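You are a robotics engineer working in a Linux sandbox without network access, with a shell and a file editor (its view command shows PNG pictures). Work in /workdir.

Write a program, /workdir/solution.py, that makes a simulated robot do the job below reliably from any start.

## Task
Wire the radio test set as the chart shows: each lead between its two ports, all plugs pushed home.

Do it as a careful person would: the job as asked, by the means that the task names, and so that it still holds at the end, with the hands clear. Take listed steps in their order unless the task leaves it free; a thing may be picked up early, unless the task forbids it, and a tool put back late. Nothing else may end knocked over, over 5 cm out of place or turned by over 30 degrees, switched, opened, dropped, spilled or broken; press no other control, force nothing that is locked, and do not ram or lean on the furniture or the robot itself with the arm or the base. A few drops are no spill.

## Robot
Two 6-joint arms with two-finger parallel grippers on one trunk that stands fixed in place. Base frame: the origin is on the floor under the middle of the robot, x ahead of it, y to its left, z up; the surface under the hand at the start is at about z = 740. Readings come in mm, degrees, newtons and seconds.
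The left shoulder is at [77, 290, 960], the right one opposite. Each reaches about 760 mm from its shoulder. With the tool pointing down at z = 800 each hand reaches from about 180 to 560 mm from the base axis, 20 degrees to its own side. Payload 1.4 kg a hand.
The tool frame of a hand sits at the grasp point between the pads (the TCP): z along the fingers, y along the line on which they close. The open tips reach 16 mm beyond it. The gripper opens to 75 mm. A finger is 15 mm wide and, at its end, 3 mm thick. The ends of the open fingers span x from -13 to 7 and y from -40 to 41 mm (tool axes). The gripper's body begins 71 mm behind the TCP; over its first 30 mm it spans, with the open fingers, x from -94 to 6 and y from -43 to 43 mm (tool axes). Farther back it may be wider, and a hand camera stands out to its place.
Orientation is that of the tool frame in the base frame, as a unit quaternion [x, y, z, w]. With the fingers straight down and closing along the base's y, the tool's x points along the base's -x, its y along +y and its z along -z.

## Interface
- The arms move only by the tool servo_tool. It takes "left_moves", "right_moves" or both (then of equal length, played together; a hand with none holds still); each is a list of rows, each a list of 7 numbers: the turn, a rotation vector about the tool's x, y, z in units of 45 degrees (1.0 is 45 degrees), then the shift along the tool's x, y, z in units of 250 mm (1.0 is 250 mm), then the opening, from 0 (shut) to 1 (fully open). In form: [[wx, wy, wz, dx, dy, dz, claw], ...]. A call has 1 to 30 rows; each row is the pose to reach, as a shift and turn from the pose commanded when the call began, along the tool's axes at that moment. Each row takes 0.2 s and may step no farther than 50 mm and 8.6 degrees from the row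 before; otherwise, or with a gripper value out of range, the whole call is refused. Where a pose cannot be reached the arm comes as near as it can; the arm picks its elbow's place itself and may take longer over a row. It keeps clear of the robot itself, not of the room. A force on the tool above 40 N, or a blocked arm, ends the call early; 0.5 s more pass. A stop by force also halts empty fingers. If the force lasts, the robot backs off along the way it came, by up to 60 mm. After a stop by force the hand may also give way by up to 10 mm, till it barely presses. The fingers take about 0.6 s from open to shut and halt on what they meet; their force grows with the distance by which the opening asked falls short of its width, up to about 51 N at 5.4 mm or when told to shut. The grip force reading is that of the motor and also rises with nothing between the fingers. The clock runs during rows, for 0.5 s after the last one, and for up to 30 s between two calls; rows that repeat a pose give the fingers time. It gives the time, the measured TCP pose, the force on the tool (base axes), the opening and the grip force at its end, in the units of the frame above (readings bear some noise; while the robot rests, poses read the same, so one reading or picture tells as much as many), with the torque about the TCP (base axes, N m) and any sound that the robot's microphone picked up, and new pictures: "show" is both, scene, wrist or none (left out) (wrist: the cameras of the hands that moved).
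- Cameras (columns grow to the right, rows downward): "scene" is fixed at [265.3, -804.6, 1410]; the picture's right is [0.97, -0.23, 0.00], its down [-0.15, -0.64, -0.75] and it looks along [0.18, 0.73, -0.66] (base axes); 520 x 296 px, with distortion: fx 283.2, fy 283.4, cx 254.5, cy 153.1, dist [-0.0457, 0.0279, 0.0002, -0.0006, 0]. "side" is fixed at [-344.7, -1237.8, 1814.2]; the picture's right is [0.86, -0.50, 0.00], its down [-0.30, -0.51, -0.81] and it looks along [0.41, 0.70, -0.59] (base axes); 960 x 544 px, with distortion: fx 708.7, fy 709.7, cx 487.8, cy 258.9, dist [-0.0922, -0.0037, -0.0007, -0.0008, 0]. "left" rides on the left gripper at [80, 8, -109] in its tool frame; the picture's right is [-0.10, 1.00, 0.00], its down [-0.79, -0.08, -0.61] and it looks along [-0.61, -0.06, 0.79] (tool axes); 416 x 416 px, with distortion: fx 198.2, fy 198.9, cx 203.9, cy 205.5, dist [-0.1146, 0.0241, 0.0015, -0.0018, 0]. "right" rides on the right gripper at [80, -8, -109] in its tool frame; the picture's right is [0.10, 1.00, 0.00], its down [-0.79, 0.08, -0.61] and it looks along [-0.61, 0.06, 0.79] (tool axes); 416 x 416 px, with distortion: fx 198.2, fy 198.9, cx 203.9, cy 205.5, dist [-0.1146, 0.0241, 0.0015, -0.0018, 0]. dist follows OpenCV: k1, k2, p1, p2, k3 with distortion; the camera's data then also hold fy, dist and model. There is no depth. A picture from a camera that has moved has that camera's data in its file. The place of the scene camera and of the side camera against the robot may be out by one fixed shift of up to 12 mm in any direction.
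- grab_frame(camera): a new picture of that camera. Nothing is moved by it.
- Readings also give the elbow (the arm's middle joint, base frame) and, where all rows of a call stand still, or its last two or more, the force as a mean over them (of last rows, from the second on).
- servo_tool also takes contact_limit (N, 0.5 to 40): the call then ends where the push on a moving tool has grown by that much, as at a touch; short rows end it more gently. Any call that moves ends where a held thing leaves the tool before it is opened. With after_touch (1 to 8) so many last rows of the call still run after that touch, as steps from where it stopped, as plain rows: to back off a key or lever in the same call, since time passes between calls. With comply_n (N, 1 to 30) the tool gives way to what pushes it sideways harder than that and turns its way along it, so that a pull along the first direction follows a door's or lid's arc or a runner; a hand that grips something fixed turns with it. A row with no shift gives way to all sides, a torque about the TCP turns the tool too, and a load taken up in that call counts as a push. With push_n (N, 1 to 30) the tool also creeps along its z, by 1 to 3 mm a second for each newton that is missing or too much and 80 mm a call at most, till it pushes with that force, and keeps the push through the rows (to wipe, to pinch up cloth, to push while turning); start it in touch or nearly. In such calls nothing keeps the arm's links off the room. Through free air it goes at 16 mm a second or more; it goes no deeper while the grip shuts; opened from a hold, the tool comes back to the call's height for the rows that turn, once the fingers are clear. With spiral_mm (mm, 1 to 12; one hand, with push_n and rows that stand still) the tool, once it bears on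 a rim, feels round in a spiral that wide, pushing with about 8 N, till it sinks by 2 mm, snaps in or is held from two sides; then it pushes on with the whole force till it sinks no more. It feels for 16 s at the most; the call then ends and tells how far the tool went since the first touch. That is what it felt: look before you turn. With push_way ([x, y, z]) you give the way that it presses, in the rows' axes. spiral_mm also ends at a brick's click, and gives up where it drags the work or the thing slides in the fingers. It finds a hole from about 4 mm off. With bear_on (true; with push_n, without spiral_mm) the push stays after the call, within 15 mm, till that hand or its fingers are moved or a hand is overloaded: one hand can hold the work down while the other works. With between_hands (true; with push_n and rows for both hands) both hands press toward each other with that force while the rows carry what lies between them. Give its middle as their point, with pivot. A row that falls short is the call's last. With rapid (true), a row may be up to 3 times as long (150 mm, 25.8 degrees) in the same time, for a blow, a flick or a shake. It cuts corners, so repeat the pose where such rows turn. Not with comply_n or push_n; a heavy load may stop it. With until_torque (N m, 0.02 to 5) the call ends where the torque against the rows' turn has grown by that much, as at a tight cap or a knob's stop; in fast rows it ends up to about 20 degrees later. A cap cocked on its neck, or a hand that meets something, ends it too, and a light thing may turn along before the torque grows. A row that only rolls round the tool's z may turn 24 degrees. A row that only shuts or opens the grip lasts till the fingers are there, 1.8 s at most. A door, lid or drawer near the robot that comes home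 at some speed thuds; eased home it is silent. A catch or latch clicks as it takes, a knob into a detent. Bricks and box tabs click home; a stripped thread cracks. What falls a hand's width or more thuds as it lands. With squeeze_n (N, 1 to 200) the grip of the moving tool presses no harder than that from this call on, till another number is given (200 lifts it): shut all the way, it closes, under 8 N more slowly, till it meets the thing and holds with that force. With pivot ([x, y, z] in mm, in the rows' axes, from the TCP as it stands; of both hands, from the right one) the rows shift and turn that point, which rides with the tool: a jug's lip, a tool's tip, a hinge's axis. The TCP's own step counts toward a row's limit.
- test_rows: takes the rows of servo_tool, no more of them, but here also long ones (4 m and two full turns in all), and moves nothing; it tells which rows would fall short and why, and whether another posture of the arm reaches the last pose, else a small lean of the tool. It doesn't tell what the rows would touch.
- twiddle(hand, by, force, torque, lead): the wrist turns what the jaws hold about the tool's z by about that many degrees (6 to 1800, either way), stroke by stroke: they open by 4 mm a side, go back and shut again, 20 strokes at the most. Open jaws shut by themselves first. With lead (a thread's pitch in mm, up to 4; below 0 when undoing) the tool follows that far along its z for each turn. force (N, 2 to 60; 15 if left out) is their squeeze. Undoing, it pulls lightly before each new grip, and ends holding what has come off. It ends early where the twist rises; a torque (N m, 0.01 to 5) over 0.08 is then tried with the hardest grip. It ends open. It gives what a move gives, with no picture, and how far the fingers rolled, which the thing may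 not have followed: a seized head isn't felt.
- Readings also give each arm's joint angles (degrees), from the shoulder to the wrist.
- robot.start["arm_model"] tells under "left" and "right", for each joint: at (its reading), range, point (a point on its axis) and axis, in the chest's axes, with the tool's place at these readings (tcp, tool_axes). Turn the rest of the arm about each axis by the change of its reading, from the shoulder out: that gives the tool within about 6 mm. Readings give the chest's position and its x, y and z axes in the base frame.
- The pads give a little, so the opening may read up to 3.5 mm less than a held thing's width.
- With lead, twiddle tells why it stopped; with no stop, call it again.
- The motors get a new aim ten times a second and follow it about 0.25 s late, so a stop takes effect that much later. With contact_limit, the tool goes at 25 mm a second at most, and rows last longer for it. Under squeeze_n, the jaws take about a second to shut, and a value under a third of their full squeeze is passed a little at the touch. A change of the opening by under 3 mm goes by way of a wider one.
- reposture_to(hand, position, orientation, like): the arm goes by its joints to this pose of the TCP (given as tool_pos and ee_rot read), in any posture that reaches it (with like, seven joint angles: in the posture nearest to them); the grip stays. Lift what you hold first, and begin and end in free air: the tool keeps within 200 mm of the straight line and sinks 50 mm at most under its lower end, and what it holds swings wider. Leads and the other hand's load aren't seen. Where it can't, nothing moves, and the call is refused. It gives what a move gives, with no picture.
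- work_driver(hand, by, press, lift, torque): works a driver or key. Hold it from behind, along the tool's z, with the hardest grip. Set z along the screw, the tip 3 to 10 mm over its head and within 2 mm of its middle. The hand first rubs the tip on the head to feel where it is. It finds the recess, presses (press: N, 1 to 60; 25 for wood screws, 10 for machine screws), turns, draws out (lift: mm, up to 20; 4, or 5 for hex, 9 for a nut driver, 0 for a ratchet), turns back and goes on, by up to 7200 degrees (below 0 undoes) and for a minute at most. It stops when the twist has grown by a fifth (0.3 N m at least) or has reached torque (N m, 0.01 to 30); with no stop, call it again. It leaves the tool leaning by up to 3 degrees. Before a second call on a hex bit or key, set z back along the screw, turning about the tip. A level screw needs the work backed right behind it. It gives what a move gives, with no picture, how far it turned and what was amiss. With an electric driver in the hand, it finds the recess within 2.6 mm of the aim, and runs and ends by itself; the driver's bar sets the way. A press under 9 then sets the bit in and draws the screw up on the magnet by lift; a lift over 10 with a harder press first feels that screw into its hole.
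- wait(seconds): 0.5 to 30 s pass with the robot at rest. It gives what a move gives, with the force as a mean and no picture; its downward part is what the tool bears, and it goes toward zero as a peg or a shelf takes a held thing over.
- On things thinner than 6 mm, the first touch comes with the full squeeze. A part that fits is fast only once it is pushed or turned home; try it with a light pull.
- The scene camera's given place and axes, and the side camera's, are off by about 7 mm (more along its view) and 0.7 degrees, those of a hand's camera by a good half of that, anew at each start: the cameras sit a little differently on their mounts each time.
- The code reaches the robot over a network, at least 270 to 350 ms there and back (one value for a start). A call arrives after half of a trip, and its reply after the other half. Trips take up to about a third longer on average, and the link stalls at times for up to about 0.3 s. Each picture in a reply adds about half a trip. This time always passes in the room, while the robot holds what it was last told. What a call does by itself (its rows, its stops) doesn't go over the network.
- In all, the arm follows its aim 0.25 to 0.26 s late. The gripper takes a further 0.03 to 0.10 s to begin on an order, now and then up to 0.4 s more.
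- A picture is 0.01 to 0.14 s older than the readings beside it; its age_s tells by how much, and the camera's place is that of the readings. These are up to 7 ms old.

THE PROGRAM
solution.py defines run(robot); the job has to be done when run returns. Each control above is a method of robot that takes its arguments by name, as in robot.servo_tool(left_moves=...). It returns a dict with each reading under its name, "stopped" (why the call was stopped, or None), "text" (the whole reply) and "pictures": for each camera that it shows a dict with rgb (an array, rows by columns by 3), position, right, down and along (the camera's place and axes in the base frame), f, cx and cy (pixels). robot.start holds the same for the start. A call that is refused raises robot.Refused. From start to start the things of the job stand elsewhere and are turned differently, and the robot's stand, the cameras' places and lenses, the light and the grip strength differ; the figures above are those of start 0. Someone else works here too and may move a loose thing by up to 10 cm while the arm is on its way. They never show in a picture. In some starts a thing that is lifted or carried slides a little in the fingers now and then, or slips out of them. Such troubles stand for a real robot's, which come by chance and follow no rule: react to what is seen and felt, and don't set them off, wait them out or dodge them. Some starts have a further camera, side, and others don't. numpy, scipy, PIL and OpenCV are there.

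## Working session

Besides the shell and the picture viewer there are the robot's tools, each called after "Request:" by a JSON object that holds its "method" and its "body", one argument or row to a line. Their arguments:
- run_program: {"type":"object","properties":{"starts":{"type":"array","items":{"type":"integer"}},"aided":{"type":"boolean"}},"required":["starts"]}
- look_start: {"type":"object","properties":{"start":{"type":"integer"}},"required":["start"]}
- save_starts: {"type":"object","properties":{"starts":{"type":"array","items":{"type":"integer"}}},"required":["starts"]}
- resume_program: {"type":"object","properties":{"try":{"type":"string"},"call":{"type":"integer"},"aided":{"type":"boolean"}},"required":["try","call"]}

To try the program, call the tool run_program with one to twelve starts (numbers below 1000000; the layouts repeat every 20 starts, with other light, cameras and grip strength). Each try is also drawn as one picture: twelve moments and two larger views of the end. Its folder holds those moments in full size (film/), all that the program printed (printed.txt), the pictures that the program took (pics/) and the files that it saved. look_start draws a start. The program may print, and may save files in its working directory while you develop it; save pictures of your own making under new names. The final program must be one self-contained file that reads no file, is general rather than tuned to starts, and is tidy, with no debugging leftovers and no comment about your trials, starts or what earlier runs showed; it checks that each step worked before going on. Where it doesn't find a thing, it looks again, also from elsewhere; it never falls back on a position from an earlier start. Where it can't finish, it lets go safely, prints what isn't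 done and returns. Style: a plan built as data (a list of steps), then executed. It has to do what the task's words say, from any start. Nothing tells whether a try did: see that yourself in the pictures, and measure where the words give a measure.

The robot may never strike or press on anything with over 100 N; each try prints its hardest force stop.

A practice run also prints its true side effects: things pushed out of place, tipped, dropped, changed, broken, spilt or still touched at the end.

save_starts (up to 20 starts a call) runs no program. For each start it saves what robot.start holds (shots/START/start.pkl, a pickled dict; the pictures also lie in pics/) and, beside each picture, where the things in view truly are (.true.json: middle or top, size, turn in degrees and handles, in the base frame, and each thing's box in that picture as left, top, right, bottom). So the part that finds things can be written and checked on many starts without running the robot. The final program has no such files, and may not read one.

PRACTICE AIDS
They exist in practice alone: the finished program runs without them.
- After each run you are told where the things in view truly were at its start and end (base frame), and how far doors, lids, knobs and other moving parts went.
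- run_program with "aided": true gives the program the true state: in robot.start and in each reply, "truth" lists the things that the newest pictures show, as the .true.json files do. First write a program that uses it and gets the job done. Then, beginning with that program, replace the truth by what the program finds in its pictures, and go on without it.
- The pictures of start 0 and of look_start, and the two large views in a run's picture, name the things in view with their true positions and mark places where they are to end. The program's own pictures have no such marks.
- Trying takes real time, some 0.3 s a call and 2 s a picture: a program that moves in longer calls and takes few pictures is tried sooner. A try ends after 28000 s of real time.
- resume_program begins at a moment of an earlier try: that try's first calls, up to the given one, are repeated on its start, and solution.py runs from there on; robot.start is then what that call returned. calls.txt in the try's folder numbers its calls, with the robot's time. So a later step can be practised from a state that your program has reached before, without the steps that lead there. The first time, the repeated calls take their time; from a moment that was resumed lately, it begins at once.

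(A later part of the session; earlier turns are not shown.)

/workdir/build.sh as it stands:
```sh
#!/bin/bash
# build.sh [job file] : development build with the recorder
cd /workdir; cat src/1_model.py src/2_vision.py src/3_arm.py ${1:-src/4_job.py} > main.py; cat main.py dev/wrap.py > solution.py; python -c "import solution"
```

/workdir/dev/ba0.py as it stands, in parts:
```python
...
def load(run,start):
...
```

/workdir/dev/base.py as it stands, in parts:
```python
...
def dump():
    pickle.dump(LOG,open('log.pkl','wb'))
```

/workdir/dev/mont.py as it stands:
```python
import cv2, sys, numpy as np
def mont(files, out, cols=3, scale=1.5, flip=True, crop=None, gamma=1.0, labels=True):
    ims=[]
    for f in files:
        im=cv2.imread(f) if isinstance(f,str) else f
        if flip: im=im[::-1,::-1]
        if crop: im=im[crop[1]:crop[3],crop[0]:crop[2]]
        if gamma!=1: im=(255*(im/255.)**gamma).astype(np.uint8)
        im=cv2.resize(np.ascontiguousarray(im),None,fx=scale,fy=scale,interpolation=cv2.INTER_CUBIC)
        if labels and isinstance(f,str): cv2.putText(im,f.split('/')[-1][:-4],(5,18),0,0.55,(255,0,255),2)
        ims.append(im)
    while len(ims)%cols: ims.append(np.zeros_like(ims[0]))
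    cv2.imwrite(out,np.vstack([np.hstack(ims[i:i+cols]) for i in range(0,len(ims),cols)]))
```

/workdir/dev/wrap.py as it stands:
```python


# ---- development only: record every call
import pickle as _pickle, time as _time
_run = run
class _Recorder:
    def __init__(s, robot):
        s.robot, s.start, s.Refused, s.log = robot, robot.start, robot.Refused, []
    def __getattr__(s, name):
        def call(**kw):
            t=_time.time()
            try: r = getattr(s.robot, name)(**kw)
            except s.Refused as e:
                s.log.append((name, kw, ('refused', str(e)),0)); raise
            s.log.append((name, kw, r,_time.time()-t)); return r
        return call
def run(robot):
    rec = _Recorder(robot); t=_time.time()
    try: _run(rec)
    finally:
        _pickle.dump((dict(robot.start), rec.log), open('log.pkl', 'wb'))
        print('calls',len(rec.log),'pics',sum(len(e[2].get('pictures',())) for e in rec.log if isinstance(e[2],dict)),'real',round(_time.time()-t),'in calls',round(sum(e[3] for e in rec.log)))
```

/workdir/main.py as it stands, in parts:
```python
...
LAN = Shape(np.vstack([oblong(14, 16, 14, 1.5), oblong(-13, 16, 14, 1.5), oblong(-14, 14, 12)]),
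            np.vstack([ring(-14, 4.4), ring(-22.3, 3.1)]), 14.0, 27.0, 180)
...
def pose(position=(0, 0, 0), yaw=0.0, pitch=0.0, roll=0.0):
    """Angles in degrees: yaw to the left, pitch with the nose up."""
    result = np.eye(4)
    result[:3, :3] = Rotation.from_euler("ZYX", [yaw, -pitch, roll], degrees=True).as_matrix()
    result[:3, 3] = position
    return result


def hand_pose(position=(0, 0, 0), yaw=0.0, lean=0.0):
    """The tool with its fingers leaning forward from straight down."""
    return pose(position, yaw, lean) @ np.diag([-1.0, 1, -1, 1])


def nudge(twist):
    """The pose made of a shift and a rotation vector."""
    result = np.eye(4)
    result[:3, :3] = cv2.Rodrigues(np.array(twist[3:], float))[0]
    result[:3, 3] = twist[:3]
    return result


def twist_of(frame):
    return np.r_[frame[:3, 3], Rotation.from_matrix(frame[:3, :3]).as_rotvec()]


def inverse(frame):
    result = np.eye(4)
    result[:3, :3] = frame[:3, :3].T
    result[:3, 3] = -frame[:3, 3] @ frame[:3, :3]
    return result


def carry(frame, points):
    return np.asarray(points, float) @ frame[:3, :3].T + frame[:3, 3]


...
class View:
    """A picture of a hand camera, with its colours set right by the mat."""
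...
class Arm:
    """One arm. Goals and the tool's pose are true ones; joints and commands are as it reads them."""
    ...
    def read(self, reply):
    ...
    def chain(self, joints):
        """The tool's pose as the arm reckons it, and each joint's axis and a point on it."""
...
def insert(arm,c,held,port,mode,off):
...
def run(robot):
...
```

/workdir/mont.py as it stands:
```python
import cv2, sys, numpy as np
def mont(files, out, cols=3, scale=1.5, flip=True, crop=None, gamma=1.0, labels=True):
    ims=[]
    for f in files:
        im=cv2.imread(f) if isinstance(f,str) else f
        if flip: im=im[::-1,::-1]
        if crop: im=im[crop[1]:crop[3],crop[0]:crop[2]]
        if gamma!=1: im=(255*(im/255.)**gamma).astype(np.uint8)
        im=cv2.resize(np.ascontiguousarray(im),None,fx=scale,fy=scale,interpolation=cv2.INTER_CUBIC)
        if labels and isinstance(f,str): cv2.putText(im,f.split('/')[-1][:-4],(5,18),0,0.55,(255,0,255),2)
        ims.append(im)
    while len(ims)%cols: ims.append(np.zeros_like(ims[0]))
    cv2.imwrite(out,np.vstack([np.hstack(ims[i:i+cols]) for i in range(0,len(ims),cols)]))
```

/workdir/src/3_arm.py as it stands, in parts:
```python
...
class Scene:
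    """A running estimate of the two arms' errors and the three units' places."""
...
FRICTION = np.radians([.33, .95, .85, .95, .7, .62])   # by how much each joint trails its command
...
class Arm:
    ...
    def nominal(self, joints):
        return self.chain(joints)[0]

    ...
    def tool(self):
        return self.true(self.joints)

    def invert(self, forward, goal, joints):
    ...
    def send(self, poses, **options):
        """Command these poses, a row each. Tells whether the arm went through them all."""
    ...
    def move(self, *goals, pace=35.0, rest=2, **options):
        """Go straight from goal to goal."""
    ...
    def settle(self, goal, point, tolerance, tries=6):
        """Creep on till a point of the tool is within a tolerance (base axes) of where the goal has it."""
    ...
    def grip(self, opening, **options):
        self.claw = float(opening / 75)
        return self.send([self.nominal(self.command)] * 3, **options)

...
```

```bash
cd /workdir; sed -E "s/\"left joints allow[^\"]*\"//; s/'stops so far[^']*'//" runs/005_start0/printed.txt | cut -c1-220 | head -120
```

```text
left 6 ['switch', 'analyser'] [473.7 -30.5   2.  470.8 289.4   0.6   0.    0.    0. ]
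left 11 ['switch', 'analyser'] [473.7 -34.2  -0.4 476.5 285.8  -0.4   0.    0.    0. ]
left 15 ['switch', 'analyser'] [477.8 -34.8  -0.2 478.9 285.8  -0.1   0.    0.    0. ]
13
yellow 0.77 [439.7 179.6 746.6] 1
yellow 0.72 [437.8  93.6 746.7] 0
red 0.85 [394.1 -29.8 746.8] -6
red 0.87 [402.7  55.5 746.8] -5
blue 0.82 [364.8 193.5 747.1] -12
blue 0.88 [382.2 277.8 747.1] -11
white 0.91 [ 418.  -171.1  746.7] 1
white 0.82 [ 425.1 -257.5  746.7] -1
13
right 16 ['switch', 'analyser', 'chamber'] [ 474.6  -35.    -0.5  477.3  285.2   -0.5  472.1 -354.7   -0.3]
right 13 ['switch', 'analyser', 'chamber'] [ 474.7  -36.6   -0.7  478.5  283.6   -0.7  471.  -356.3   -0.6]
right 14 ['switch', 'analyser', 'chamber'] [ 475.9  -36.3   -0.7  479.9  284.    -0.7  471.8 -356.1   -0.7]
15
13
orange 0.68 [ 361.9 -384.   747.1] 32
orange 0.67 [ 407.4 -457.6  746.9] 31
black 0.74 [ 452.1 -304.1  747. ] -28
yellow 0 plain
  look 11 0.68 [-0.6 -1.5 -0.8 -0.5 -0.1 -3.4] [439.1 178.1 745.8]
  moved [-3.5  1.1 -3.1]
  mv t=67 f=[-0.  -0.3  1.7] w=31.5 None []
  settled True [-0.4 -0.6 -0.7]
  st t=70 f=[ 0.2  0.3 -1.9] w=31.5 None []
  look 10 0.56 [ 1.7 -0.3  0.1  2.4 -0.7 -0.5] [440.8 177.7 745.9]
  moved [-0.4  0.5  1. ]
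  mv t=74 f=[-2.   0.3  3. ] w=31.5 None []
  settled True [-0.4  0.6  1. ]
  st t=74 f=[-2.   0.3  3. ] w=31.5 None []
  at grasp 8 0.43 [-1.3  0.1  1.   0.7  0.8  0.3]
  shut t=77 f=[-1.8  0.6  1.9] w=14.6 None []
  lift t=79 f=[ 1.7 -0.2 -1.3] w=14.6 None []
  in hand 12 0.5 [-1.7 -0.2 -0.4  1.5 -1.1 -0.6]
  carry t=84 f=[-2.  -0.2  1.2] w=14.6 None []
  tip [-24.1   1.5  -2.8   0.1   0.3   0.9]
  in hand 3 0.58 [-1.9 -0.1 -0.3  1.1 -0.8 -0.6]
  tip [-24.    1.8  -2.9  -0.2   0.4   0.9]
  tip [-5.3  0.7 -1.4  0.   0.1  0.1]
  settled True 5 [-4.8 -0.4 -0.1  0.  -0.4 -0. ]
  in hand 3 0.57 [-2.1 -0.2 -0.5  0.6 -0.4 -0.9]
  tip [-5.  -2.4 -1.  -0.5  0.  -0.6]
  settled True 6 [-3.3 -0.4  0.5 -0.1  0.1 -0.1]
  in hand 3 0.52 [-2.  -0.1 -0.3  0.9 -1.8 -0.8]
  tip [-3.1  0.4  1.   0.2 -1.4  0. ]
  push0 t=104 f=[-2.3  0.1  0.9] w=14.4 None []
  tip [-1.2  0.7 -2.2 -0.1  0.2  0. ]
  push3 t=106 f=[-1.7 -0.1  0.7] w=14.4 None []
  tip [ 2.4  0.7  0.2 -0.1  0.2  0. ]
  push6 t=108 f=[-2.   0.2  1.1] w=14.4 None []
  tip [ 4.9 -0.4 -1.1 -0.   0.2 -0. ]
  push9 t=110 f=[-3.8 -0.4  2.1] w=14.4 None []
  tip [ 4.9 -0.3 -2.9 -0.   0.7 -0.1]
  push12 t=112 f=[-7.8 -0.4  5.8] w=14.4 None []
  tip [ 5.3 -0.4 -3.1 -0.3  1.3  0.1]
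  push15 t=114 f=[-9.9  0.   7.8] w=14.4 None []
  tip [ 5.8 -0.2 -2.8 -0.2  1.4  0.1]
  push18 t=115 f=[-12.9  -0.2  10.4] w=14.4 None []
  tip [ 5.9 -0.2 -3.  -0.2  1.8  0.1]
  in hand 3 0.56 [-2.  -0.2 -0.4  0.7 -0.7 -1.2]
  tip [ 5.7 -0.7 -3.7 -0.4  2.7 -0.2]
  open t=119 f=[-0.4 -0.   0.5] w=29.4 None []
  tip [ 4.9 -0.7 -3.2 -0.4  2.9 -0.2]
  seated 5 0.0 [-14.  -0.  -0.   0.   0.   0.]
red 0 plain
  look 10 0.66 [-4.2 -1.  -0.3  1.7 -0.8 -0.9] [398.4  55.  746.7]
  moved [-2.1  0.6 -2.6]
  mv t=132 f=[0.4 0.4 1.3] w=32.3 None []
  settled True [-0.6 -0.2  0.1]
  st t=138 f=[-0.2  0.1 -1.9] w=32.3 None []
  look 10 0.56 [ 1.  -0.2 -0.4  2.5  0.2 -0. ] [399.4  54.7 746.3]
  moved [-1.2  0.4 -0.5]
  mv t=141 f=[-1.4  0.   3.9] w=32.5 None []
  settled True [-1.2  0.6 -0.5]
  st t=141 f=[-1.4  0.   3.9] w=32.5 None []
  at grasp 9 0.3 [ 0.7  0.2 -0.1  1.9 -0.9  0.3]
  shut t=144 f=[-0.9  0.4  3.5] w=14.4 None []
  lift t=146 f=[ 1.6 -0.9 -1.6] w=14.4 None []
  in hand 11 0.41 [ 1.  -0.3 -1.7  2.7 10.  -1.2]
  carry t=152 f=[-0.8 -0.5  1.6] w=14.4 None []
  tip [-22.7  -0.5  -1.9   2.8   0.2   0.1]
  in hand 5 0.44 [-0.4 -0.1 -1.4  1.1 10.4 -1.2]
  tip [-24.5  -1.6  -2.1   1.2   0.4  -0.3]
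  tip [-5.3  0.2 -0.8  1.1  0.1  0.1]
  settled False 9 [-3.3  0.2  0.6  1.  -0.2  0.1]
  in hand 4 0.46 [-1.5  0.  -1.2 -0.   9.9 -1.2]
  tip [-4.2  0.1  0.3 -0.1 -0.7  0.1]
  settled True 0 [-4.2  0.1  0.3 -0.1 -0.7  0.1]
  in hand 4 0.44 [-2.1  0.  -1.  -0.4 10.  -1.2]
  tip [-4.6  0.1  0.5 -0.5 -0.6  0. ]
  push0 t=170 f=[-2.7  0.2  1.2] w=14.4 None []
  tip [-1.6 -0.1 -0.7 -0.6  0.2  0.1]
  push3 t=172 f=[-2.3  0.   1.3] w=14.4 None []
  tip [-0.4 -0.  -5.2 -0.5  0.9  0.1]
  push6 t=175 f=[-2.4  0.  -1.3] w=14.4 None []
  tip [ 0.4 -0.1 -6.2 -0.5  1.4  0.1]
  push9 t=177 f=[-5.1  0.6  1.5] w=14.4 None []
  tip [ 1.  -0.1 -6.1 -0.5  1.4  0.1]
  push12 t=179 f=[-8.   0.4  6.4] w=14.4 None []
  tip [ 1.7 -0.1 -6.1 -0.4  1.5  0.1]
  push15 t=180 f=[-11.9   0.2   8.7] w=14.4 None []
  tip [ 3.  -0.2 -6.5 -0.4  1.5  0. ]
  push18 t=182 f=[-14.2   0.1  10.5] w=14.4 None []
  tip [ 3.9 -0.2 -6.6 -0.5  1.8  0.1]
  in hand 3 0.45 [-2.9  0.  -1.   0.8 11.1 -1.6]
  tip [ 3.  -0.4 -7.2  0.8  2.7 -0.2]
  open t=185 f=[-2.8  0.   2.2] w=30.6 None []
  tip [16.3 -1.  -1.8  0.8  1.4 -0.3]
  seated 5 0.76 [-25.2  -0.3  -2.3   1.8  -5.5   0.1]
blue 0 spiral
  look 12 0.57 [-3.3  0.5 -0.1 -1.2  0.6 -0.5] [379.  279.  746.9]
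  moved [-0.2  0.1 -1.7]
  mv t=196 f=[-1.6 -0.5  1.4] w=32.5 None []
  settled True [0.3 0.4 0.4]
  st t=199 f=[-0.4  0.2 -2. ] w=32.5 None []
  look 11 0.46 [ 0.5  0.1 -0.4  0.1  0.5 -1. ] [379.5 279.  746.5]
  moved [-5.1 -1.2 -0.8]
  mv t=203 f=[-3.  -0.5  6.7] w=32.5 None []
```

```bash
cd /workdir; python -c "
import glob
from mont import mont
f=sorted(glob.glob('runs/005_start0/pics/*left.png'));print(len(f))
mont(f[6:30],'v/a.png',cols=6,scale=1.6,crop=(108,120,308,320),gamma=.8)"
```

```text
33
```

View /workdir/v/a.png

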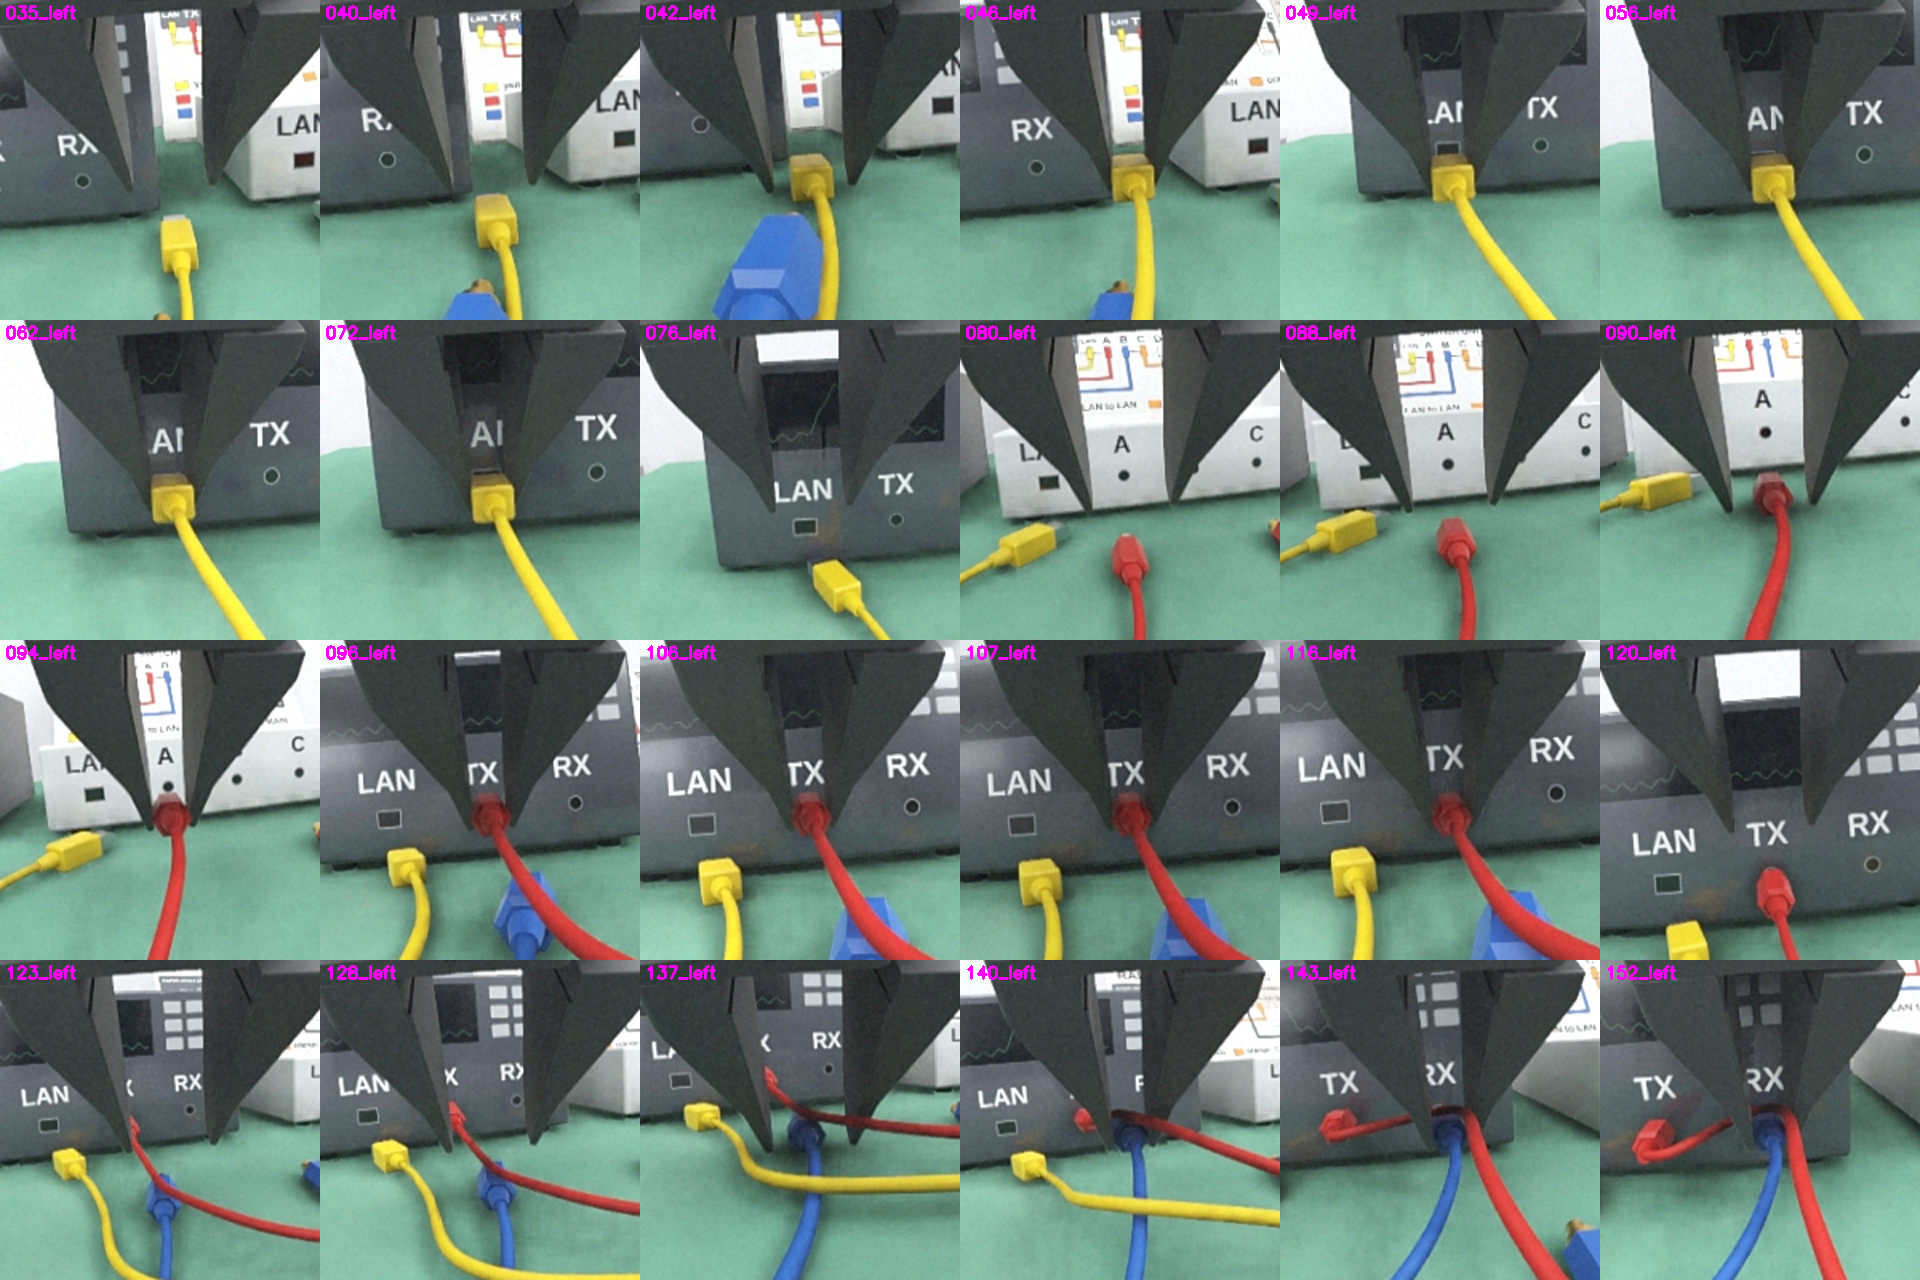

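```bash
cd /workdir; cat > dev/replay.py <<'E'
"""replay a recorded try with a given build; hooks may be set by the caller"""
import pickle,sys,numpy as np
class End(BaseException): pass
class Replay:
    class Refused(Exception): pass
    def __init__(s,run,strict=False):
        s.start,s.log=pickle.load(open(f'/workdir/runs/{run}/log.pkl','rb')); s.k=0; s.strict=strict; s.last=s.start
    def __getattr__(s,name):
        def call(**kw):
            if s.k>=len(s.log): raise End('log ended')
            n,k,r,_=s.log[s.k]; s.k+=1
            if n!=name or set(k)!=set(kw): raise End(f'diverged at call {s.k}: {name} {list(kw)} vs {n} {list(k)}')
            if isinstance(r,tuple): raise s.Refused(r[1])
            s.last=r; return r
        return call
E
python - <<'E'
import pickle,numpy as np
st,log=pickle.load(open('/workdir/runs/005_start0/log.pkl','rb'))
for i,(n,k,r,t) in enumerate(log):
    if i>20:
      tr=[(x['name'][:3],x['centre'],x['yaw'],x.get('tilt')) for x in r.get('truth',[]) if 'plug' in x['name'] and np.linalg.norm(np.array(x['centre'])-r['left_tool_pos'])<55]
      if r.get('pictures'): print(i+1,len(k.get('left_moves',[])),round(t,1),r['left_tool_pos'],tr)
print(log[50][2]['text'])
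print([(len(k.get('left_moves',[])),round(t,1),round(r['clock']-log[i+19][2]['clock'],1)) for i,(n,k,r,t) in enumerate(log[20:60])])
E
```

```text
22 0 1.7 [295.7, 422.3, 981.9] []
25 1 2.3 [419.3, 187.2, 786.5] [('yel', [438.0, 184.0, 747.0], -91.0, 90)]
29 1 1.7 [430.1, 184.9, 766.4] [('yel', [438.0, 184.0, 747.0], -91.0, 90)]
31 1 1.7 [431.7, 184.1, 745.9] [('yel', [438.0, 184.0, 747.0], -91.0, 90)]
34 1 2.3 [418.7, 186.2, 773.6] [('yel', [425.0, 186.0, 773.0], -92.0, 89)]
36 1 2.1 [420.1, 344.4, 766.5] [('yel', [426.0, 347.0, 769.0], -89.0, 89)]
41 1 2.2 [439.5, 342.5, 768.1] [('yel', [446.0, 343.0, 770.0], -90.0, 90)]
46 1 2.1 [441.6, 343.3, 769.2] [('yel', [448.0, 345.0, 772.0], -89.0, 90)]
54 1 2.2 [450.7, 342.6, 767.4] [('yel', [456.0, 345.0, 769.0], -89.0, 87)]
57 1 1.6 [423.4, 342.9, 803.5] []
60 1 1.6 [384.1, 63.8, 786.0] [('red', [402.0, 60.0, 747.0], -96.0, 90)]
66 1 2.4 [392.0, 64.1, 772.3] [('red', [402.0, 60.0, 747.0], -96.0, 90)]
68 1 1.9 [390.9, 62.9, 749.8] [('red', [402.0, 60.0, 747.0], -96.0, 90)]
71 1 2.9 [379.2, 65.2, 776.7] [('red', [390.0, 62.0, 773.0], -97.0, 89)]
73 1 2.1 [419.8, 288.8, 764.1] [('red', [431.0, 288.0, 772.0], -90.0, 100), ('blu', [381.0, 282.0, 747.0], -101.0, 90)]
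81 1 2.8 [441.6, 290.2, 765.8] [('yel', [454.0, 333.0, 747.0], -71.0, 90), ('red', [452.0, 290.0, 774.0], -89.0, 101)]
82 1 2.4 [441.8, 290.2, 766.0] [('yel', [454.0, 333.0, 747.0], -71.0, 90), ('red', [453.0, 290.0, 774.0], -89.0, 101)]
90 1 2.3 [450.5, 289.7, 760.1] [('yel', [454.0, 333.0, 747.0], -71.0, 90), ('red', [461.0, 290.0, 767.0], -89.0, 98)]
93 1 1.8 [437.4, 287.7, 799.1] [('red', [461.0, 290.0, 768.0], -89.0, 97)]
96 1 1.7 [355.3, 283.1, 780.9] [('blu', [381.0, 282.0, 747.0], -101.0, 90)]
100 1 1.8 [368.6, 285.4, 767.8] [('blu', [381.0, 282.0, 747.0], -101.0, 90)]
108 1 1.7 [362.6, 284.6, 743.8] [('blu', [381.0, 282.0, 747.0], -101.0, 90)]
111 1 3.6 [361.4, 286.2, 775.2] [('blu', [379.0, 281.0, 778.0], -102.0, 91)]
113 1 4.0 [419.4, 233.7, 771.3] [('blu', [437.0, 232.0, 770.0], -90.0, 88)]
121 1 4.2 [442.1, 233.5, 778.4] [('blu', [458.0, 233.0, 773.0], -86.0, 82)]
128 1 3.4 [444.2, 234.4, 778.9] [('blu', [460.0, 233.0, 773.0], -86.0, 81)]
130 1 4.1 [444.6, 234.8, 778.8] [('red', [460.0, 287.0, 771.0], -81.0, 86), ('blu', [460.0, 234.0, 773.0], -86.0, 81)]
133 1 1.9 [459.6, 251.3, 838.5] []
clock: 111.8
left_tool_pos: [450.0, 342.7, 766.9]
left_ee_rot: [-0.004, 0.945, 0.002, 0.326]
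left_wrist_force: [-7.5, 1.2, 5.4]
left_mean force: [-7.79, -0.36, 5.8]
left_ft_torque: [0.03, -0.23, -0.02]
left_grip_width: 14.4
left_grip_force: 51.2
left_joint angles: [-7.4, 27.4, 0.0, 133.3, -18.6, 85.9, -5.5]
left_elbow: [199.9, 317.9, 1194.2]
right_tool_pos: [304.9, -419.0, 980.1]
right_ee_rot: [-0.023, 1.0, 0.004, 0.004]
right_wrist_force: [-0.8, 0.9, -0.4]
right_mean force: [-1.07, 0.94, -0.48]
right_ft_torque: [-0.01, -0.04, -0.03]
right_grip_width: 75.0
right_grip_force: 0.1
right_joint angles: [-22.4, 8.3, 0.0, 95.5, 75.9, 89.3, -25.2]
right_elbow: [113.9, -322.0, 1221.0]
left joints allow a turn about the tool's z of: [110.0, -120.0]
chest position: [-0.2, -0.3, 960.0]
chest axes: [[1.0, 0.0, 0.0002], [0.0, 1.0, 0.0001], [-0.0002, -0.0001, 1.0]]
[(0, 2.6, 3.7), (0, 1.7, 1.1), (0, 2.0, 2.7), (15, 3.0, 3.9), (1, 2.3, 1.1), (4, 1.4, 2.0), (5, 1.4, 1.9), (3, 1.6, 1.5), (1, 1.7, 1.1), (5, 1.6, 2.2), (1, 1.7, 1.0), (3, 2.1, 2.1), (5, 3.4, 1.9), (1, 2.3, 1.1), (15, 8.4, 4.4), (1, 2.1, 1.0), (4, 3.6, 2.1), (4, 2.6, 1.7), (3, 2.5, 1.5), (4, 3.3, 1.6), (1, 2.2, 1.1), (3, 2.5, 1.8), (3, 2.2, 1.5), (3, 2.5, 1.5), (3, 2.0, 1.5), (1, 2.1, 1.1), (10, 5.2, 3.3), (6, 3.6, 2.0), (6, 3.1, 2.2), (4, 2.2, 1.7), (6, 3.2, 2.1), (5, 2.1, 1.9), (4, 2.2, 1.7), (1, 2.2, 1.1), (3, 3.5, 2.8), (7, 1.6, 2.3), (1, 1.6, 1.1), (4, 1.5, 2.0), (14, 2.5, 3.7), (1, 1.6, 1.0)]
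```

```bash
cd /workdir; cp main.py runs/005_start0/main.py; ls runs/005_start0; python - <<'E'
s=open('dev/wrap.py').read()
s=s.replace("    rec = _Recorder(robot); t=_time.time()\n","    rec = _Recorder(robot); t=_time.time()\n    try: open('main.py','w').write(open('/workdir/main.py').read())\n    except Exception as e: print(e)\n")
open('dev/wrap.py','w').write(s)
E
cat >> dev/replay.py <<'E'
def load(path):
    import types
    m=types.ModuleType('main'); sys.modules['main']=m; exec(compile(open(path).read(),path,'exec'),m.__dict__); return m
def states(run,calls=None,quiet=True,src=None):
    """replay; snapshots of scene and arms just before the call after each given one; all views"""
    import copy,io,contextlib
    m=load(src or f'/workdir/runs/{run}/main.py'); rb=Replay(run); arms={}; out={}; views={}
    init=m.Arm.__init__
    def new(s,*a): init(s,*a); arms[s.side]=s
    m.Arm.__init__=new
    vinit=m.View.__init__
    def vnew(s,*a,**k): vinit(s,*a,**k); views[rb.k]=s
    m.View.__init__=vnew
    def snap():
        sc=arms['left'].scene
        return copy.deepcopy(dict(scene={k:v for k,v in sc.__dict__.items()},**{k:{a:b for a,b in v.__dict__.items() if a not in('robot','scene','reply')} for k,v in arms.items()}))
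    class Spy:
        start=rb.start; Refused=rb.Refused
        def __getattr__(s,name):
            def call(**kw):
                if calls is None or rb.k in calls: out[rb.k]=snap()
                if calls and rb.k>=max(calls): raise End('done')
                return getattr(rb,name)(**kw)
            return call
    with contextlib.redirect_stdout(io.StringIO() if quiet else sys.stdout):
        try: m.run(Spy())
        except End as e: why=str(e)
        else: why='ran'
    print('replay:',why)
    return m,rb,arms,out,views
E
cat > dev/k0.py <<'E'
import sys; sys.path.insert(0,'dev')
from replay import *
np.set_printoptions(precision=2,suppress=True,linewidth=200)
m,rb,arms,S,V=states('005_start0')
pickle.dump(S,open('runs/005_start0/states.pkl','wb'))
a=arms['left']
for k in list(range(46,54))+list(range(82,90))+list(range(101,107)):
    s=S[k]['left']; r=rb.log[k-1][2]; T,A,P=a.chain(s['joints'])
    tau=np.c_[np.cross(A,T[:3,3]-P)/1000,A]@np.r_[s['force'],r['left_ft_torque']]
    print(k,'e',np.degrees(s['command']-s['joints']),'tau',-tau,'q',np.degrees(s['joints']))
from mont import mont
import cv2
T=[]
for k in (31,34,41,68,71,81):
    v=V[k]; T.append(np.clip(v.rgb[180:240,165:225,::-1],0,255).astype(np.uint8))
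mont(T,'v/a.png',cols=3,scale=8,gamma=.7)
E
python dev/k0.py
```

```text
calls.txt
film
film.png
log.pkl
main.py
pics
printed.txt
solution.py
replay: ran
46 e [ 0.2 -1.1 -0.8  0.7 -0.6 -0.4] tau [ 0.1 -0.8 -0.7 -0.3 -0.1 -0. ] q [ -7.8  25.7 137.9 -24.2  85.5  -5.9]
47 e [ 0.4  0.6 -1.   1.2  0.3  0.2] tau [ 0.1 -0.1 -0.7 -0.3 -0.1 -0. ] q [ -7.8  26.5 135.9 -21.3  85.5  -5.9]
48 e [ 0.4  0.4 -0.7  0.5  0.4  0.3] tau [-0.  -0.1 -0.5 -0.3  0.   0. ] q [ -7.7  26.4 135.  -20.3  85.5  -5.8]
49 e [ 0.2  0.9 -0.9 -0.5  0.4  0.3] tau [ 0.1 -0.  -0.6 -0.4 -0.   0. ] q [ -7.4  27.  134.4 -20.4  85.8  -5.6]
50 e [ 0.2  1.  -1.2  0.5  0.3  0.3] tau [ 0.   0.1 -1.  -0.5  0.  -0. ] q [ -7.6  27.3 133.9 -19.7  85.7  -5.8]
51 e [ 0.2  1.3 -1.3 -1.6  0.3  0.3] tau [ 0.2  0.9 -1.6 -0.8 -0.   0. ] q [ -7.5  27.4 133.2 -18.4  85.7  -5.5]
52 e [ 0.3  1.7 -1.8 -2.3  0.3  0.1] tau [ 0.4  1.3 -2.  -1.  -0.1  0. ] q [ -7.4  27.4 132.9 -18.   85.9  -5.4]
53 e [ 0.5  2.1 -2.1 -2.7  0.2  0.2] tau [ 0.4  1.7 -2.6 -1.4 -0.   0. ] q [ -7.4  27.4 132.5 -17.3  86.   -5.5]
82 e [-0.3 -1.2 -0.8 -0.5 -0.3  0.4] tau [-0.1 -0.7 -0.4 -0.3  0.   0. ] q [  3.2  29.3 148.  -49.1  94.4   1.8]
83 e [-0.1  0.5 -1.   0.8  0.1 -0.4] tau [ 0.1 -0.1 -0.8 -0.3 -0.  -0. ] q [  3.3  29.3 146.7 -46.9  94.3   1.9]
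84 e [-0.   0.4 -1.   0.7  0.  -0.5] tau [-0.   0.1 -0.6 -0.2  0.  -0. ] q [  3.3  30.3 145.9 -46.5  94.4   1.8]
85 e [ 0.  -1.1 -1.1  0.   0.  -0.5] tau [ 0.  -0.9 -1.2 -0.6 -0.   0. ] q [  3.2  30.3 145.3 -45.4  94.3   1.9]
86 e [-0.2  0.2 -1.7 -1.6 -0.1 -0.5] tau [ 0.2 -0.4 -1.7 -0.6 -0.1  0. ] q [  3.2  30.2 145.1 -45.1  94.3   1.8]
87 e [-0.2  1.3 -2.2 -1.2 -0.1 -0.5] tau [ 0.1  0.9 -1.8 -0.4 -0.1  0. ] q [  3.2  30.3 144.9 -44.8  94.3   1.8]
88 e [-0.2  1.3 -2.6 -0.6 -0.2 -0.5] tau [-0.   1.1 -2.7 -0.6 -0.1 -0. ] q [  3.1  30.5 144.5 -44.7  94.2   1.7]
89 e [-0.3  1.7 -2.9  0.2 -0.5 -0.6] tau [-0.1  1.4 -3.2 -0.7 -0.1 -0. ] q [  3.1  30.4 144.1 -43.9  94.4   1.8]
101 e [-0.2  1.4 -0.3 -1.2 -0.7 -0.8] tau [-0.1  1.2 -0.2  0.1  0.  -0.1] q [ -0.1  23.8 157.2 -40.8  82.3  -9.4]
102 e [-0.2  1.8 -1.4 -1.4 -0.7 -0.9] tau [-0.   1.9 -1.9 -0.3 -0.  -0.1] q [ -0.3  23.9 157.1 -40.8  82.1  -9.6]
103 e [ 0.   2.2 -2.  -1.8 -0.7 -0.9] tau [ 0.2  2.3 -2.5 -0.5 -0.1 -0.1] q [ -0.   23.9 157.1 -40.7  82.1  -9.7]
104 e [ 0.   2.6 -2.8 -1.8 -0.7 -0.9] tau [ 0.3  2.5 -3.4 -0.7 -0.1 -0.1] q [ -0.   24.  157.2 -41.1  82.   -9.7]
105 e [ 0.   2.8 -3.5 -1.7 -0.7 -0.9] tau [ 0.4  3.3 -4.5 -1.  -0.2 -0.1] q [ -0.   24.1 157.1 -41.1  82.   -9.7]
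106 e [ 0.2  3.  -4.2 -1.7 -0.6 -0.8] tau [ 0.4  3.5 -5.3 -1.2 -0.2 -0.1] q [ -0.1  24.1 157.1 -41.1  81.9  -9.8]
```

View /workdir/v/a.png

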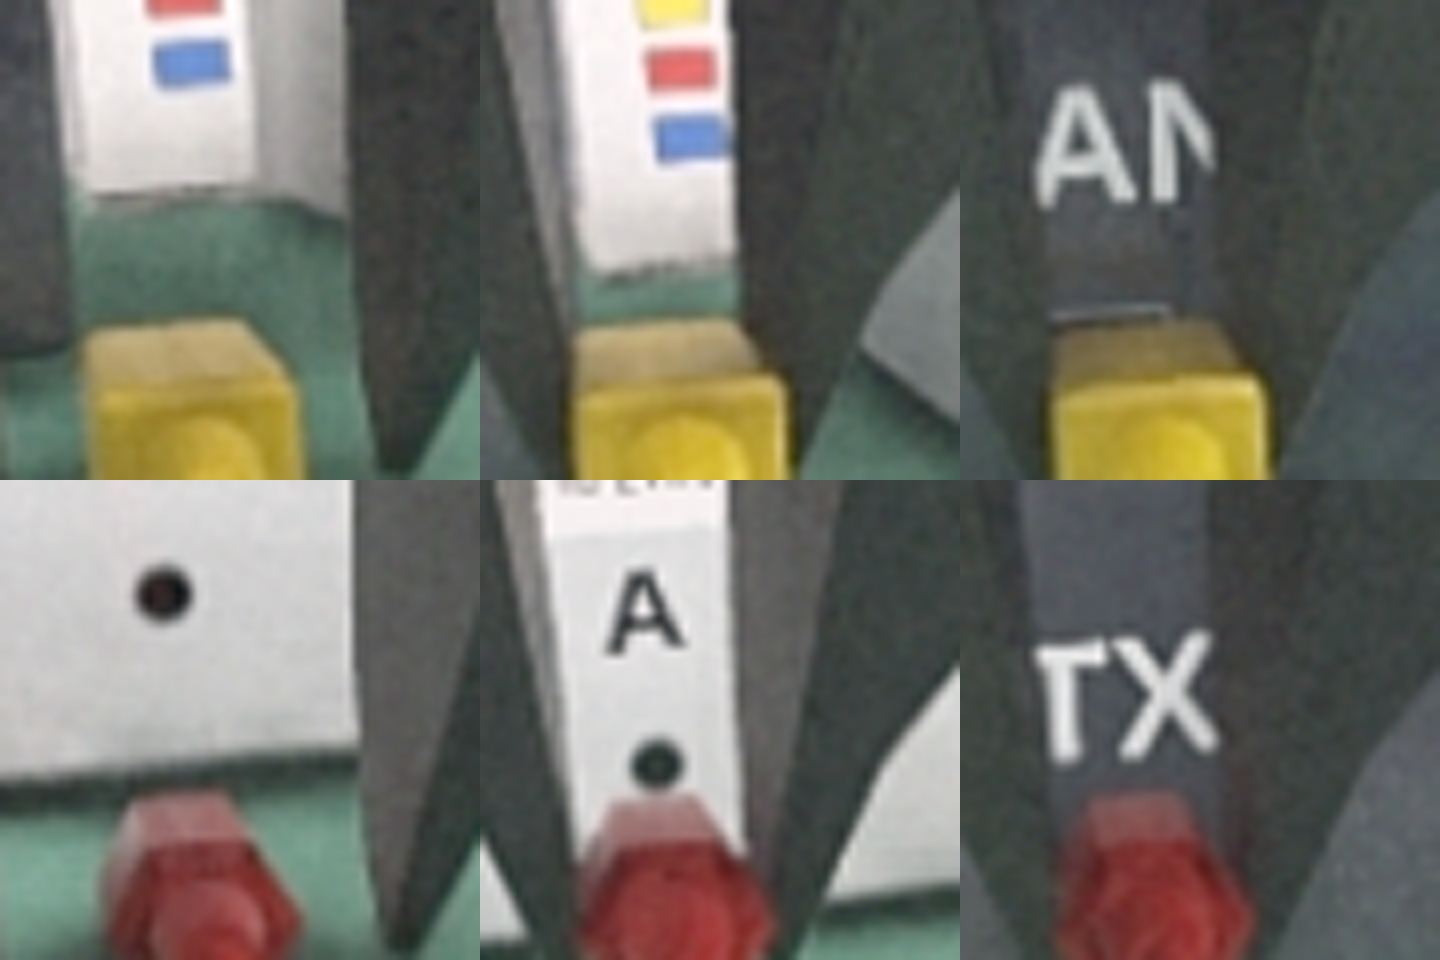

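```bash
cd /workdir; cat > dev/xhead.py <<'E'
import pickle
np.set_printoptions(precision=1,suppress=True,linewidth=200)
def rel(a,b):
    t=twist_of(inverse(a)@b); return np.r_[t[:3],np.degrees(t[3:])]
def grasp(lean=46,back=11): return hand_pose((-back,0,10.2),0,lean)
def restore(robot,run,call):
    S=pickle.load(open(f'/workdir/runs/{run}/states.pkl','rb'))[call]
    scene=Scene(); scene.__dict__.update(S['scene']); arms={}
    for s in ('left','right'):
        a=arms[s]=Arm.__new__(Arm); a.__dict__.update(S[s]); a.robot,a.scene,a.reply=robot,scene,robot.start
    return scene,arms
def say(tag,arm):
    r=arm.reply; t=[l for l in r['text'].split('\n') if not l.startswith(('left_','right_','clock','chest','left joints','right joints','stops so','stopped','picture'))]
    tr=[(x['centre'],x['yaw'],x.get('tilt')) for x in r.get('truth',[]) if 'plug' in x['name'] and np.linalg.norm(np.array(x['centre'])-arm.tool[:3,3])<40]
    print(f"{tag} t={r['clock']:.0f} p={arm.tool[:3,3]} f={arm.force} w={arm.opening} {(r['stopped'] or '')[:60]} {t} {tr}".replace('.0,',','))
def hold(arm,n,**k): return arm.send([arm.nominal(arm.command)]*n,**k)
E
cat > dev/x2.py <<'E'
def run(robot):
    scene,arms=restore(robot,'005_start0',46); arm=arms['left']
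    port=scene.port(('analyser','LAN')); sh=LAN
    held=inverse(grasp())@nudge([-4,-.1,-.3,0,0,0])
    def goal(d,o=(0,0)): return port@pose((d-sh.tip,*o))@inverse(held)
    def tip(): return rel(port,arm.tool@held@pose((sh.tip,0,0)))
    for off in ((2,2),(-1,-2.5),(0,0)):
        arm.move(goal(-4,off),pace=5); arm.settle(goal(-3,off),carry(held,(sh.tip,0,0)),(1.5,.7,.7),3); say(f'at {off} {tip()}',arm)
        way=[float(x) for x in port[:3,0]@arm.tool[:3,:3]]
        hold(arm,10,push_n=20,push_way=way,spiral_mm=4); say(f'spiral {tip()}',arm)
        if off==(0,0) or tip()[0]>3:
            hold(arm,15,push_n=20,push_way=way,comply_n=2); say(f'comply {tip()}',arm)
            hold(arm,10,push_n=30,push_way=way,comply_n=2); say(f'comply {tip()}',arm)
            hold(arm,1,show='wrist'); say('pic',arm)
        for d in (tip()[0]-3,tip()[0]-7,tip()[0]-11,-8):
            arm.move(goal(d,tip()[1:3]),pace=3); say(f'back {d:.0f} {tip()}',arm)
            if tip()[0]<-2: break
E
cat dev/xhead.py dev/x2.py > v/job.py; ./build.sh v/job.py
```

```text
(no output)
```

Request:
{"method": "resume_program", "body": {
  "try": "005_start0",
  "call": 46,
  "aided": true
}}

```text
start 0: the program ran to its end; ended at 204 s after 26 calls; force stops 1, the hardest at 40 N; side effects: rf yellow lead a is still touched; picture: runs/006_start0/film.png
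truly, at the start (base frame, mm): yellow lead middle [325.0, 143.0, 743.0]; yellow plug middle [438.0, 184.0, 747.0], turned -91.0 degrees; yellow plug middle [436.0, 98.0, 747.0], turned -91.0 degrees; red lead middle [289.0, 27.0, 743.0]; red plug middle [402.0, 60.0, 747.0], turned -96.0 degrees; red plug middle [394.0, -26.0, 747.0], turned -96.0 degrees; blue lead middle [265.0, 261.0, 743.0]; blue plug middle [381.0, 282.0, 747.0], turned -101.0 degrees; blue plug middle [364.0, 197.0, 747.0], turned -101.0 degrees; orange lead middle [299.0, -471.0, 743.0]; orange plug middle [369.0, -376.0, 747.0], turned -58.0 degrees; orange plug middle [415.0, -450.0, 747.0], turned -58.0 degrees; white lead middle [312.0, -217.0, 743.0]; white plug middle [417.0, -164.0, 747.0], turned -85.0 degrees; white plug middle [425.0, -250.0, 747.0], turned -85.0 degrees; black lead middle [374.0, -224.0, 744.0]
truly, at the end (base frame, mm): yellow lead middle [345.0, 258.0, 751.0]; yellow plug middle [446.0, 347.0, 766.0], turned -90.0 degrees; yellow plug middle [431.0, 111.0, 747.0], turned -143.0 degrees; red lead middle [289.0, 27.0, 743.0]; red plug middle [402.0, 60.0, 747.0], turned -96.0 degrees; red plug middle [394.0, -26.0, 747.0], turned -96.0 degrees; blue lead middle [265.0, 261.0, 743.0]; blue plug middle [381.0, 282.0, 747.0], turned -101.0 degrees; blue plug middle [364.0, 198.0, 747.0], turned -101.0 degrees; orange lead middle [299.0, -471.0, 743.0]; orange plug middle [369.0, -376.0, 747.0], turned -58.0 degrees; orange plug middle [415.0, -450.0, 747.0], turned -58.0 degrees; white lead middle [312.0, -217.0, 743.0]; white plug middle [417.0, -164.0, 747.0], turned -85.0 degrees; white plug middle [425.0, -250.0, 747.0], turned -85.0 degrees; black lead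 middle [374.0, -224.0, 744.0]
he left tool went since the first touch: [-0.1, 2.6, 2.0]'] [([455, 350, 762.0], -91, 87)]
back -1 [ 2.6  8.6 -9.7 -0.2  0.8  0. ] t=124 p=[449.3 348.4 772.3] f=[-3.1 -0.6  1.3] w=14.4  [] [([455, 352, 761.0], -90, 89)]
back -5 [ 2.2  9.7 -8.9  0.3 -0.1 -0.2] t=126 p=[448.8 349.5 772.5] f=[-1.1 -0.5 -0.3] w=14.4  [] [([455, 353, 762.0], -91, 90)]
back -9 [ 2.2 14.2 -7.3  0.4 -1.2  0.4] t=128 p=[448.7 353.7 773.5] f=[ 0.  -0.8 -0.7] w=14.4  [] [([455, 357, 763.0], -90, 91)]
back -8 [ 2.2 19.6 -6.8  0.8 -1.3  0.5] t=130 p=[448.7 358.9 773.9] f=[-0.  -1.  -1.4] w=14.4  [] [([454, 363, 763.0], -90, 91)]
at (-1, -2.5) [ -7.1   2.4 -11.3   0.4   1.2   0.4] t=137 p=[439.7 341.9 770.9] f=[ 0.1 -0.2  1.4] w=14.4  [] [([446, 346, 761.0], -90, 89)]
spiral [-10.9  19.4 -21.5   0.8   8.3   0.3] t=154 p=[437.7 359.  764.8] f=[-9.4 -1.4  3.9] w=14.4  ['the left tool went since the first touch: [-12.6, 15.3, -2.1]'] [([440, 364, 752.0], -90, 82)]
back -14 [  2.8  25.1 -11.4   1.8  -2.1   0.5] t=157 p=[449.3 364.3 768.8] f=[-4.4 -1.3  2.6] w=14.4  [] [([455, 368, 758.0], -90, 92)]
back -18 [ 2.2 30.9 -1.5  1.8 -3.2  0.4] t=160 p=[448.6 370.2 778.1] f=[-0.7  0.2 -3.2] w=14.4  [] [([455, 374, 767.0], -90, 93)]
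back -22 [ 2.1 37.4 12.8  2.3 -4.3  0.6] t=162 p=[448.3 376.5 791.7] f=[ 0.  -0.5 -3.3] w=14.4  [] [([455, 381, 781.0], -90, 94)]
back -8 [ 2.3 40.1 19.8  1.3 -2.   0.2] t=166 p=[448.9 379.6 800.1] f=[-3.7 -1.3 -3.1] w=14.4  [] [([455, 383, 789.0], -90, 92)]
at (0, 0) [ 2.4  4.1  3.7  1.6 -1.5 -0. ] t=174 p=[448.7 343.6 784.3] f=[-1.8 -0.4 -0.8] w=14.4  [] [([455, 348, 774.0], -90, 91)]
spiral [ 3.9  5.6 -0.6 -0.4  5.5  2.9] t=192 p=[451.7 343.8 784.1] f=[-10.6  -0.3   1.8] w=14.4  ['the left tool went since the first touch: [1.2, 1.5, -0.2]'] [([455, 350, 772.0], -87, 84)]
comply [ 5.3  2.  -3.4 -2.5  4.9  1.7] t=196 p=[452.9 341.3 781. ] f=[-20.    0.7   6.5] w=14.4  [] [([455, 347, 769.0], -88, 84)]
comply [ 0.   1.1 -4.3 -2.9  6.8  1.9] t=198 p=[448.1 340.4 781.2] f=[-29.1  -1.4   6.3] w=14.4 stopped in row 5 (left hand): the force on the tool passed i [] [([453, 346, 769.0], -88, 83)]
pic t=199 p=[447.9 340.4 780.7] f=[-2.5 -0.6  2.2] w=14.4  [] [([453, 346, 769.0], -88, 83)]
back -3 [ 0.6  2.6 -0.8  0.1 -1.3  0. ] t=202 p=[446.9 342.4 779.9] f=[0.4 0.5 1.2] w=14.4  [] [([454, 348, 770.0], -90, 91)]
back -7 [-7.4  2.3 -5.3  0.1 -0.1 -0. ] t=204 p=[439.2 342.2 776.1] f=[ 1.1 -0.  -2.3] w=14.4  [] [([446, 347, 766.0], -90, 90)]
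calls 26 pics 1 real 182 in calls 181
```

```bash
cd /workdir; head -8 runs/006_start0/printed.txt; ls runs/006_start0 runs/006_start0/film
```

```text
at (2, 2) [-2.5  1.9  2.5  0.2 -0.3 -0.1] t=104 p=[444.  341.8 783.8] f=[-1.7 -0.8  1.2] w=14.4  [] [([451, 346, 774.0], -91, 90)]
spiral [ 2.4  6.9 -9.7 -4.3  2.9 -0.2] t=123 p=[449.6 347.7 773.4] f=[-10.1  -0.5   4.1] w=14.4  ['the left tool went since the first touch: [-0.1, 2.6, 2.0]'] [([455, 350, 762.0], -91, 87)]
back -1 [ 2.6  8.6 -9.7 -0.2  0.8  0. ] t=124 p=[449.3 348.4 772.3] f=[-3.1 -0.6  1.3] w=14.4  [] [([455, 352, 761.0], -90, 89)]
back -5 [ 2.2  9.7 -8.9  0.3 -0.1 -0.2] t=126 p=[448.8 349.5 772.5] f=[-1.1 -0.5 -0.3] w=14.4  [] [([455, 353, 762.0], -91, 90)]
back -9 [ 2.2 14.2 -7.3  0.4 -1.2  0.4] t=128 p=[448.7 353.7 773.5] f=[ 0.  -0.8 -0.7] w=14.4  [] [([455, 357, 763.0], -90, 91)]
back -8 [ 2.2 19.6 -6.8  0.8 -1.3  0.5] t=130 p=[448.7 358.9 773.9] f=[-0.  -1.  -1.4] w=14.4  [] [([454, 363, 763.0], -90, 91)]
at (-1, -2.5) [ -7.1   2.4 -11.3   0.4   1.2   0.4] t=137 p=[439.7 341.9 770.9] f=[ 0.1 -0.2  1.4] w=14.4  [] [([446, 346, 761.0], -90, 89)]
spiral [-10.9  19.4 -21.5   0.8   8.3   0.3] t=154 p=[437.7 359.  764.8] f=[-9.4 -1.4  3.9] w=14.4  ['the left tool went since the first touch: [-12.6, 15.3, -2.1]'] [([440, 364, 752.0], -90, 82)]
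runs/006_start0:
calls.txt
film
film.png
log.pkl
main.py
pics
printed.txt
solution.py

runs/006_start0/film:
00_0s.png
01_11s.png
02_29s.png
03_42s.png
04_57s.png
05_69s.png
06_85s.png
07_96s.png
08_123s.png
09_137s.png
10_192s.png
11_204s.png
```

```bash
cd /workdir; cat > dev/x3.py <<'E'
def run(robot):
    scene,arms=restore(robot,'005_start0',46); arm=arms['left']
    port=scene.port(('analyser','LAN')); sh=LAN
    held=inverse(grasp())@nudge([-4,-.1,-.3,0,0,0])
    def goal(d,o=(0,0),up=0): return port@pose((d,*o),0,up)@pose((-sh.tip,0,0))@inverse(held)
    def tip(): return rel(port,arm.tool@held@pose((sh.tip,0,0)))
    for off in ((0,3),):
        arm.move(goal(-12,off,4),pace=5); arm.move(goal(-5,off,4),pace=3); arm.settle(goal(-2,off,4),carry(held,(sh.tip,0,0)),(1.5,.7,1),3); say(f'at {off} {tip()}',arm)
        q0=arm.invert(arm.true,goal(-2,off,4),arm.joints); q1=arm.invert(arm.true,goal(8,(off[0],off[1]-4),3),q0)
        way=np.sign(q1-q0); lead=np.where((arm.command-arm.joints)*way>.4*FRICTION,arm.command-arm.joints,way*FRICTION*.8)
        print(np.degrees(q1-q0),np.degrees(lead))
        for d in range(0,34,2):
            q=arm.invert(arm.true,goal(d,(off[0],off[1]-min(d+2,10)*.4),max(0,4-d*.2)),q0)
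            arm.send([arm.nominal(q+lead)]*2); say(f'd {d} {tip()} e{np.degrees(arm.command-arm.joints)[1:4]}',arm)
            if arm.force[0]<-22 or arm.reply['stopped']: break
        arm.grip(30); say('open',arm); hold(arm,1,show='wrist'); say('pic',arm)
E
cat dev/xhead.py dev/x3.py > v/job.py; ./build.sh v/job.py
```

```text
(no output)
```

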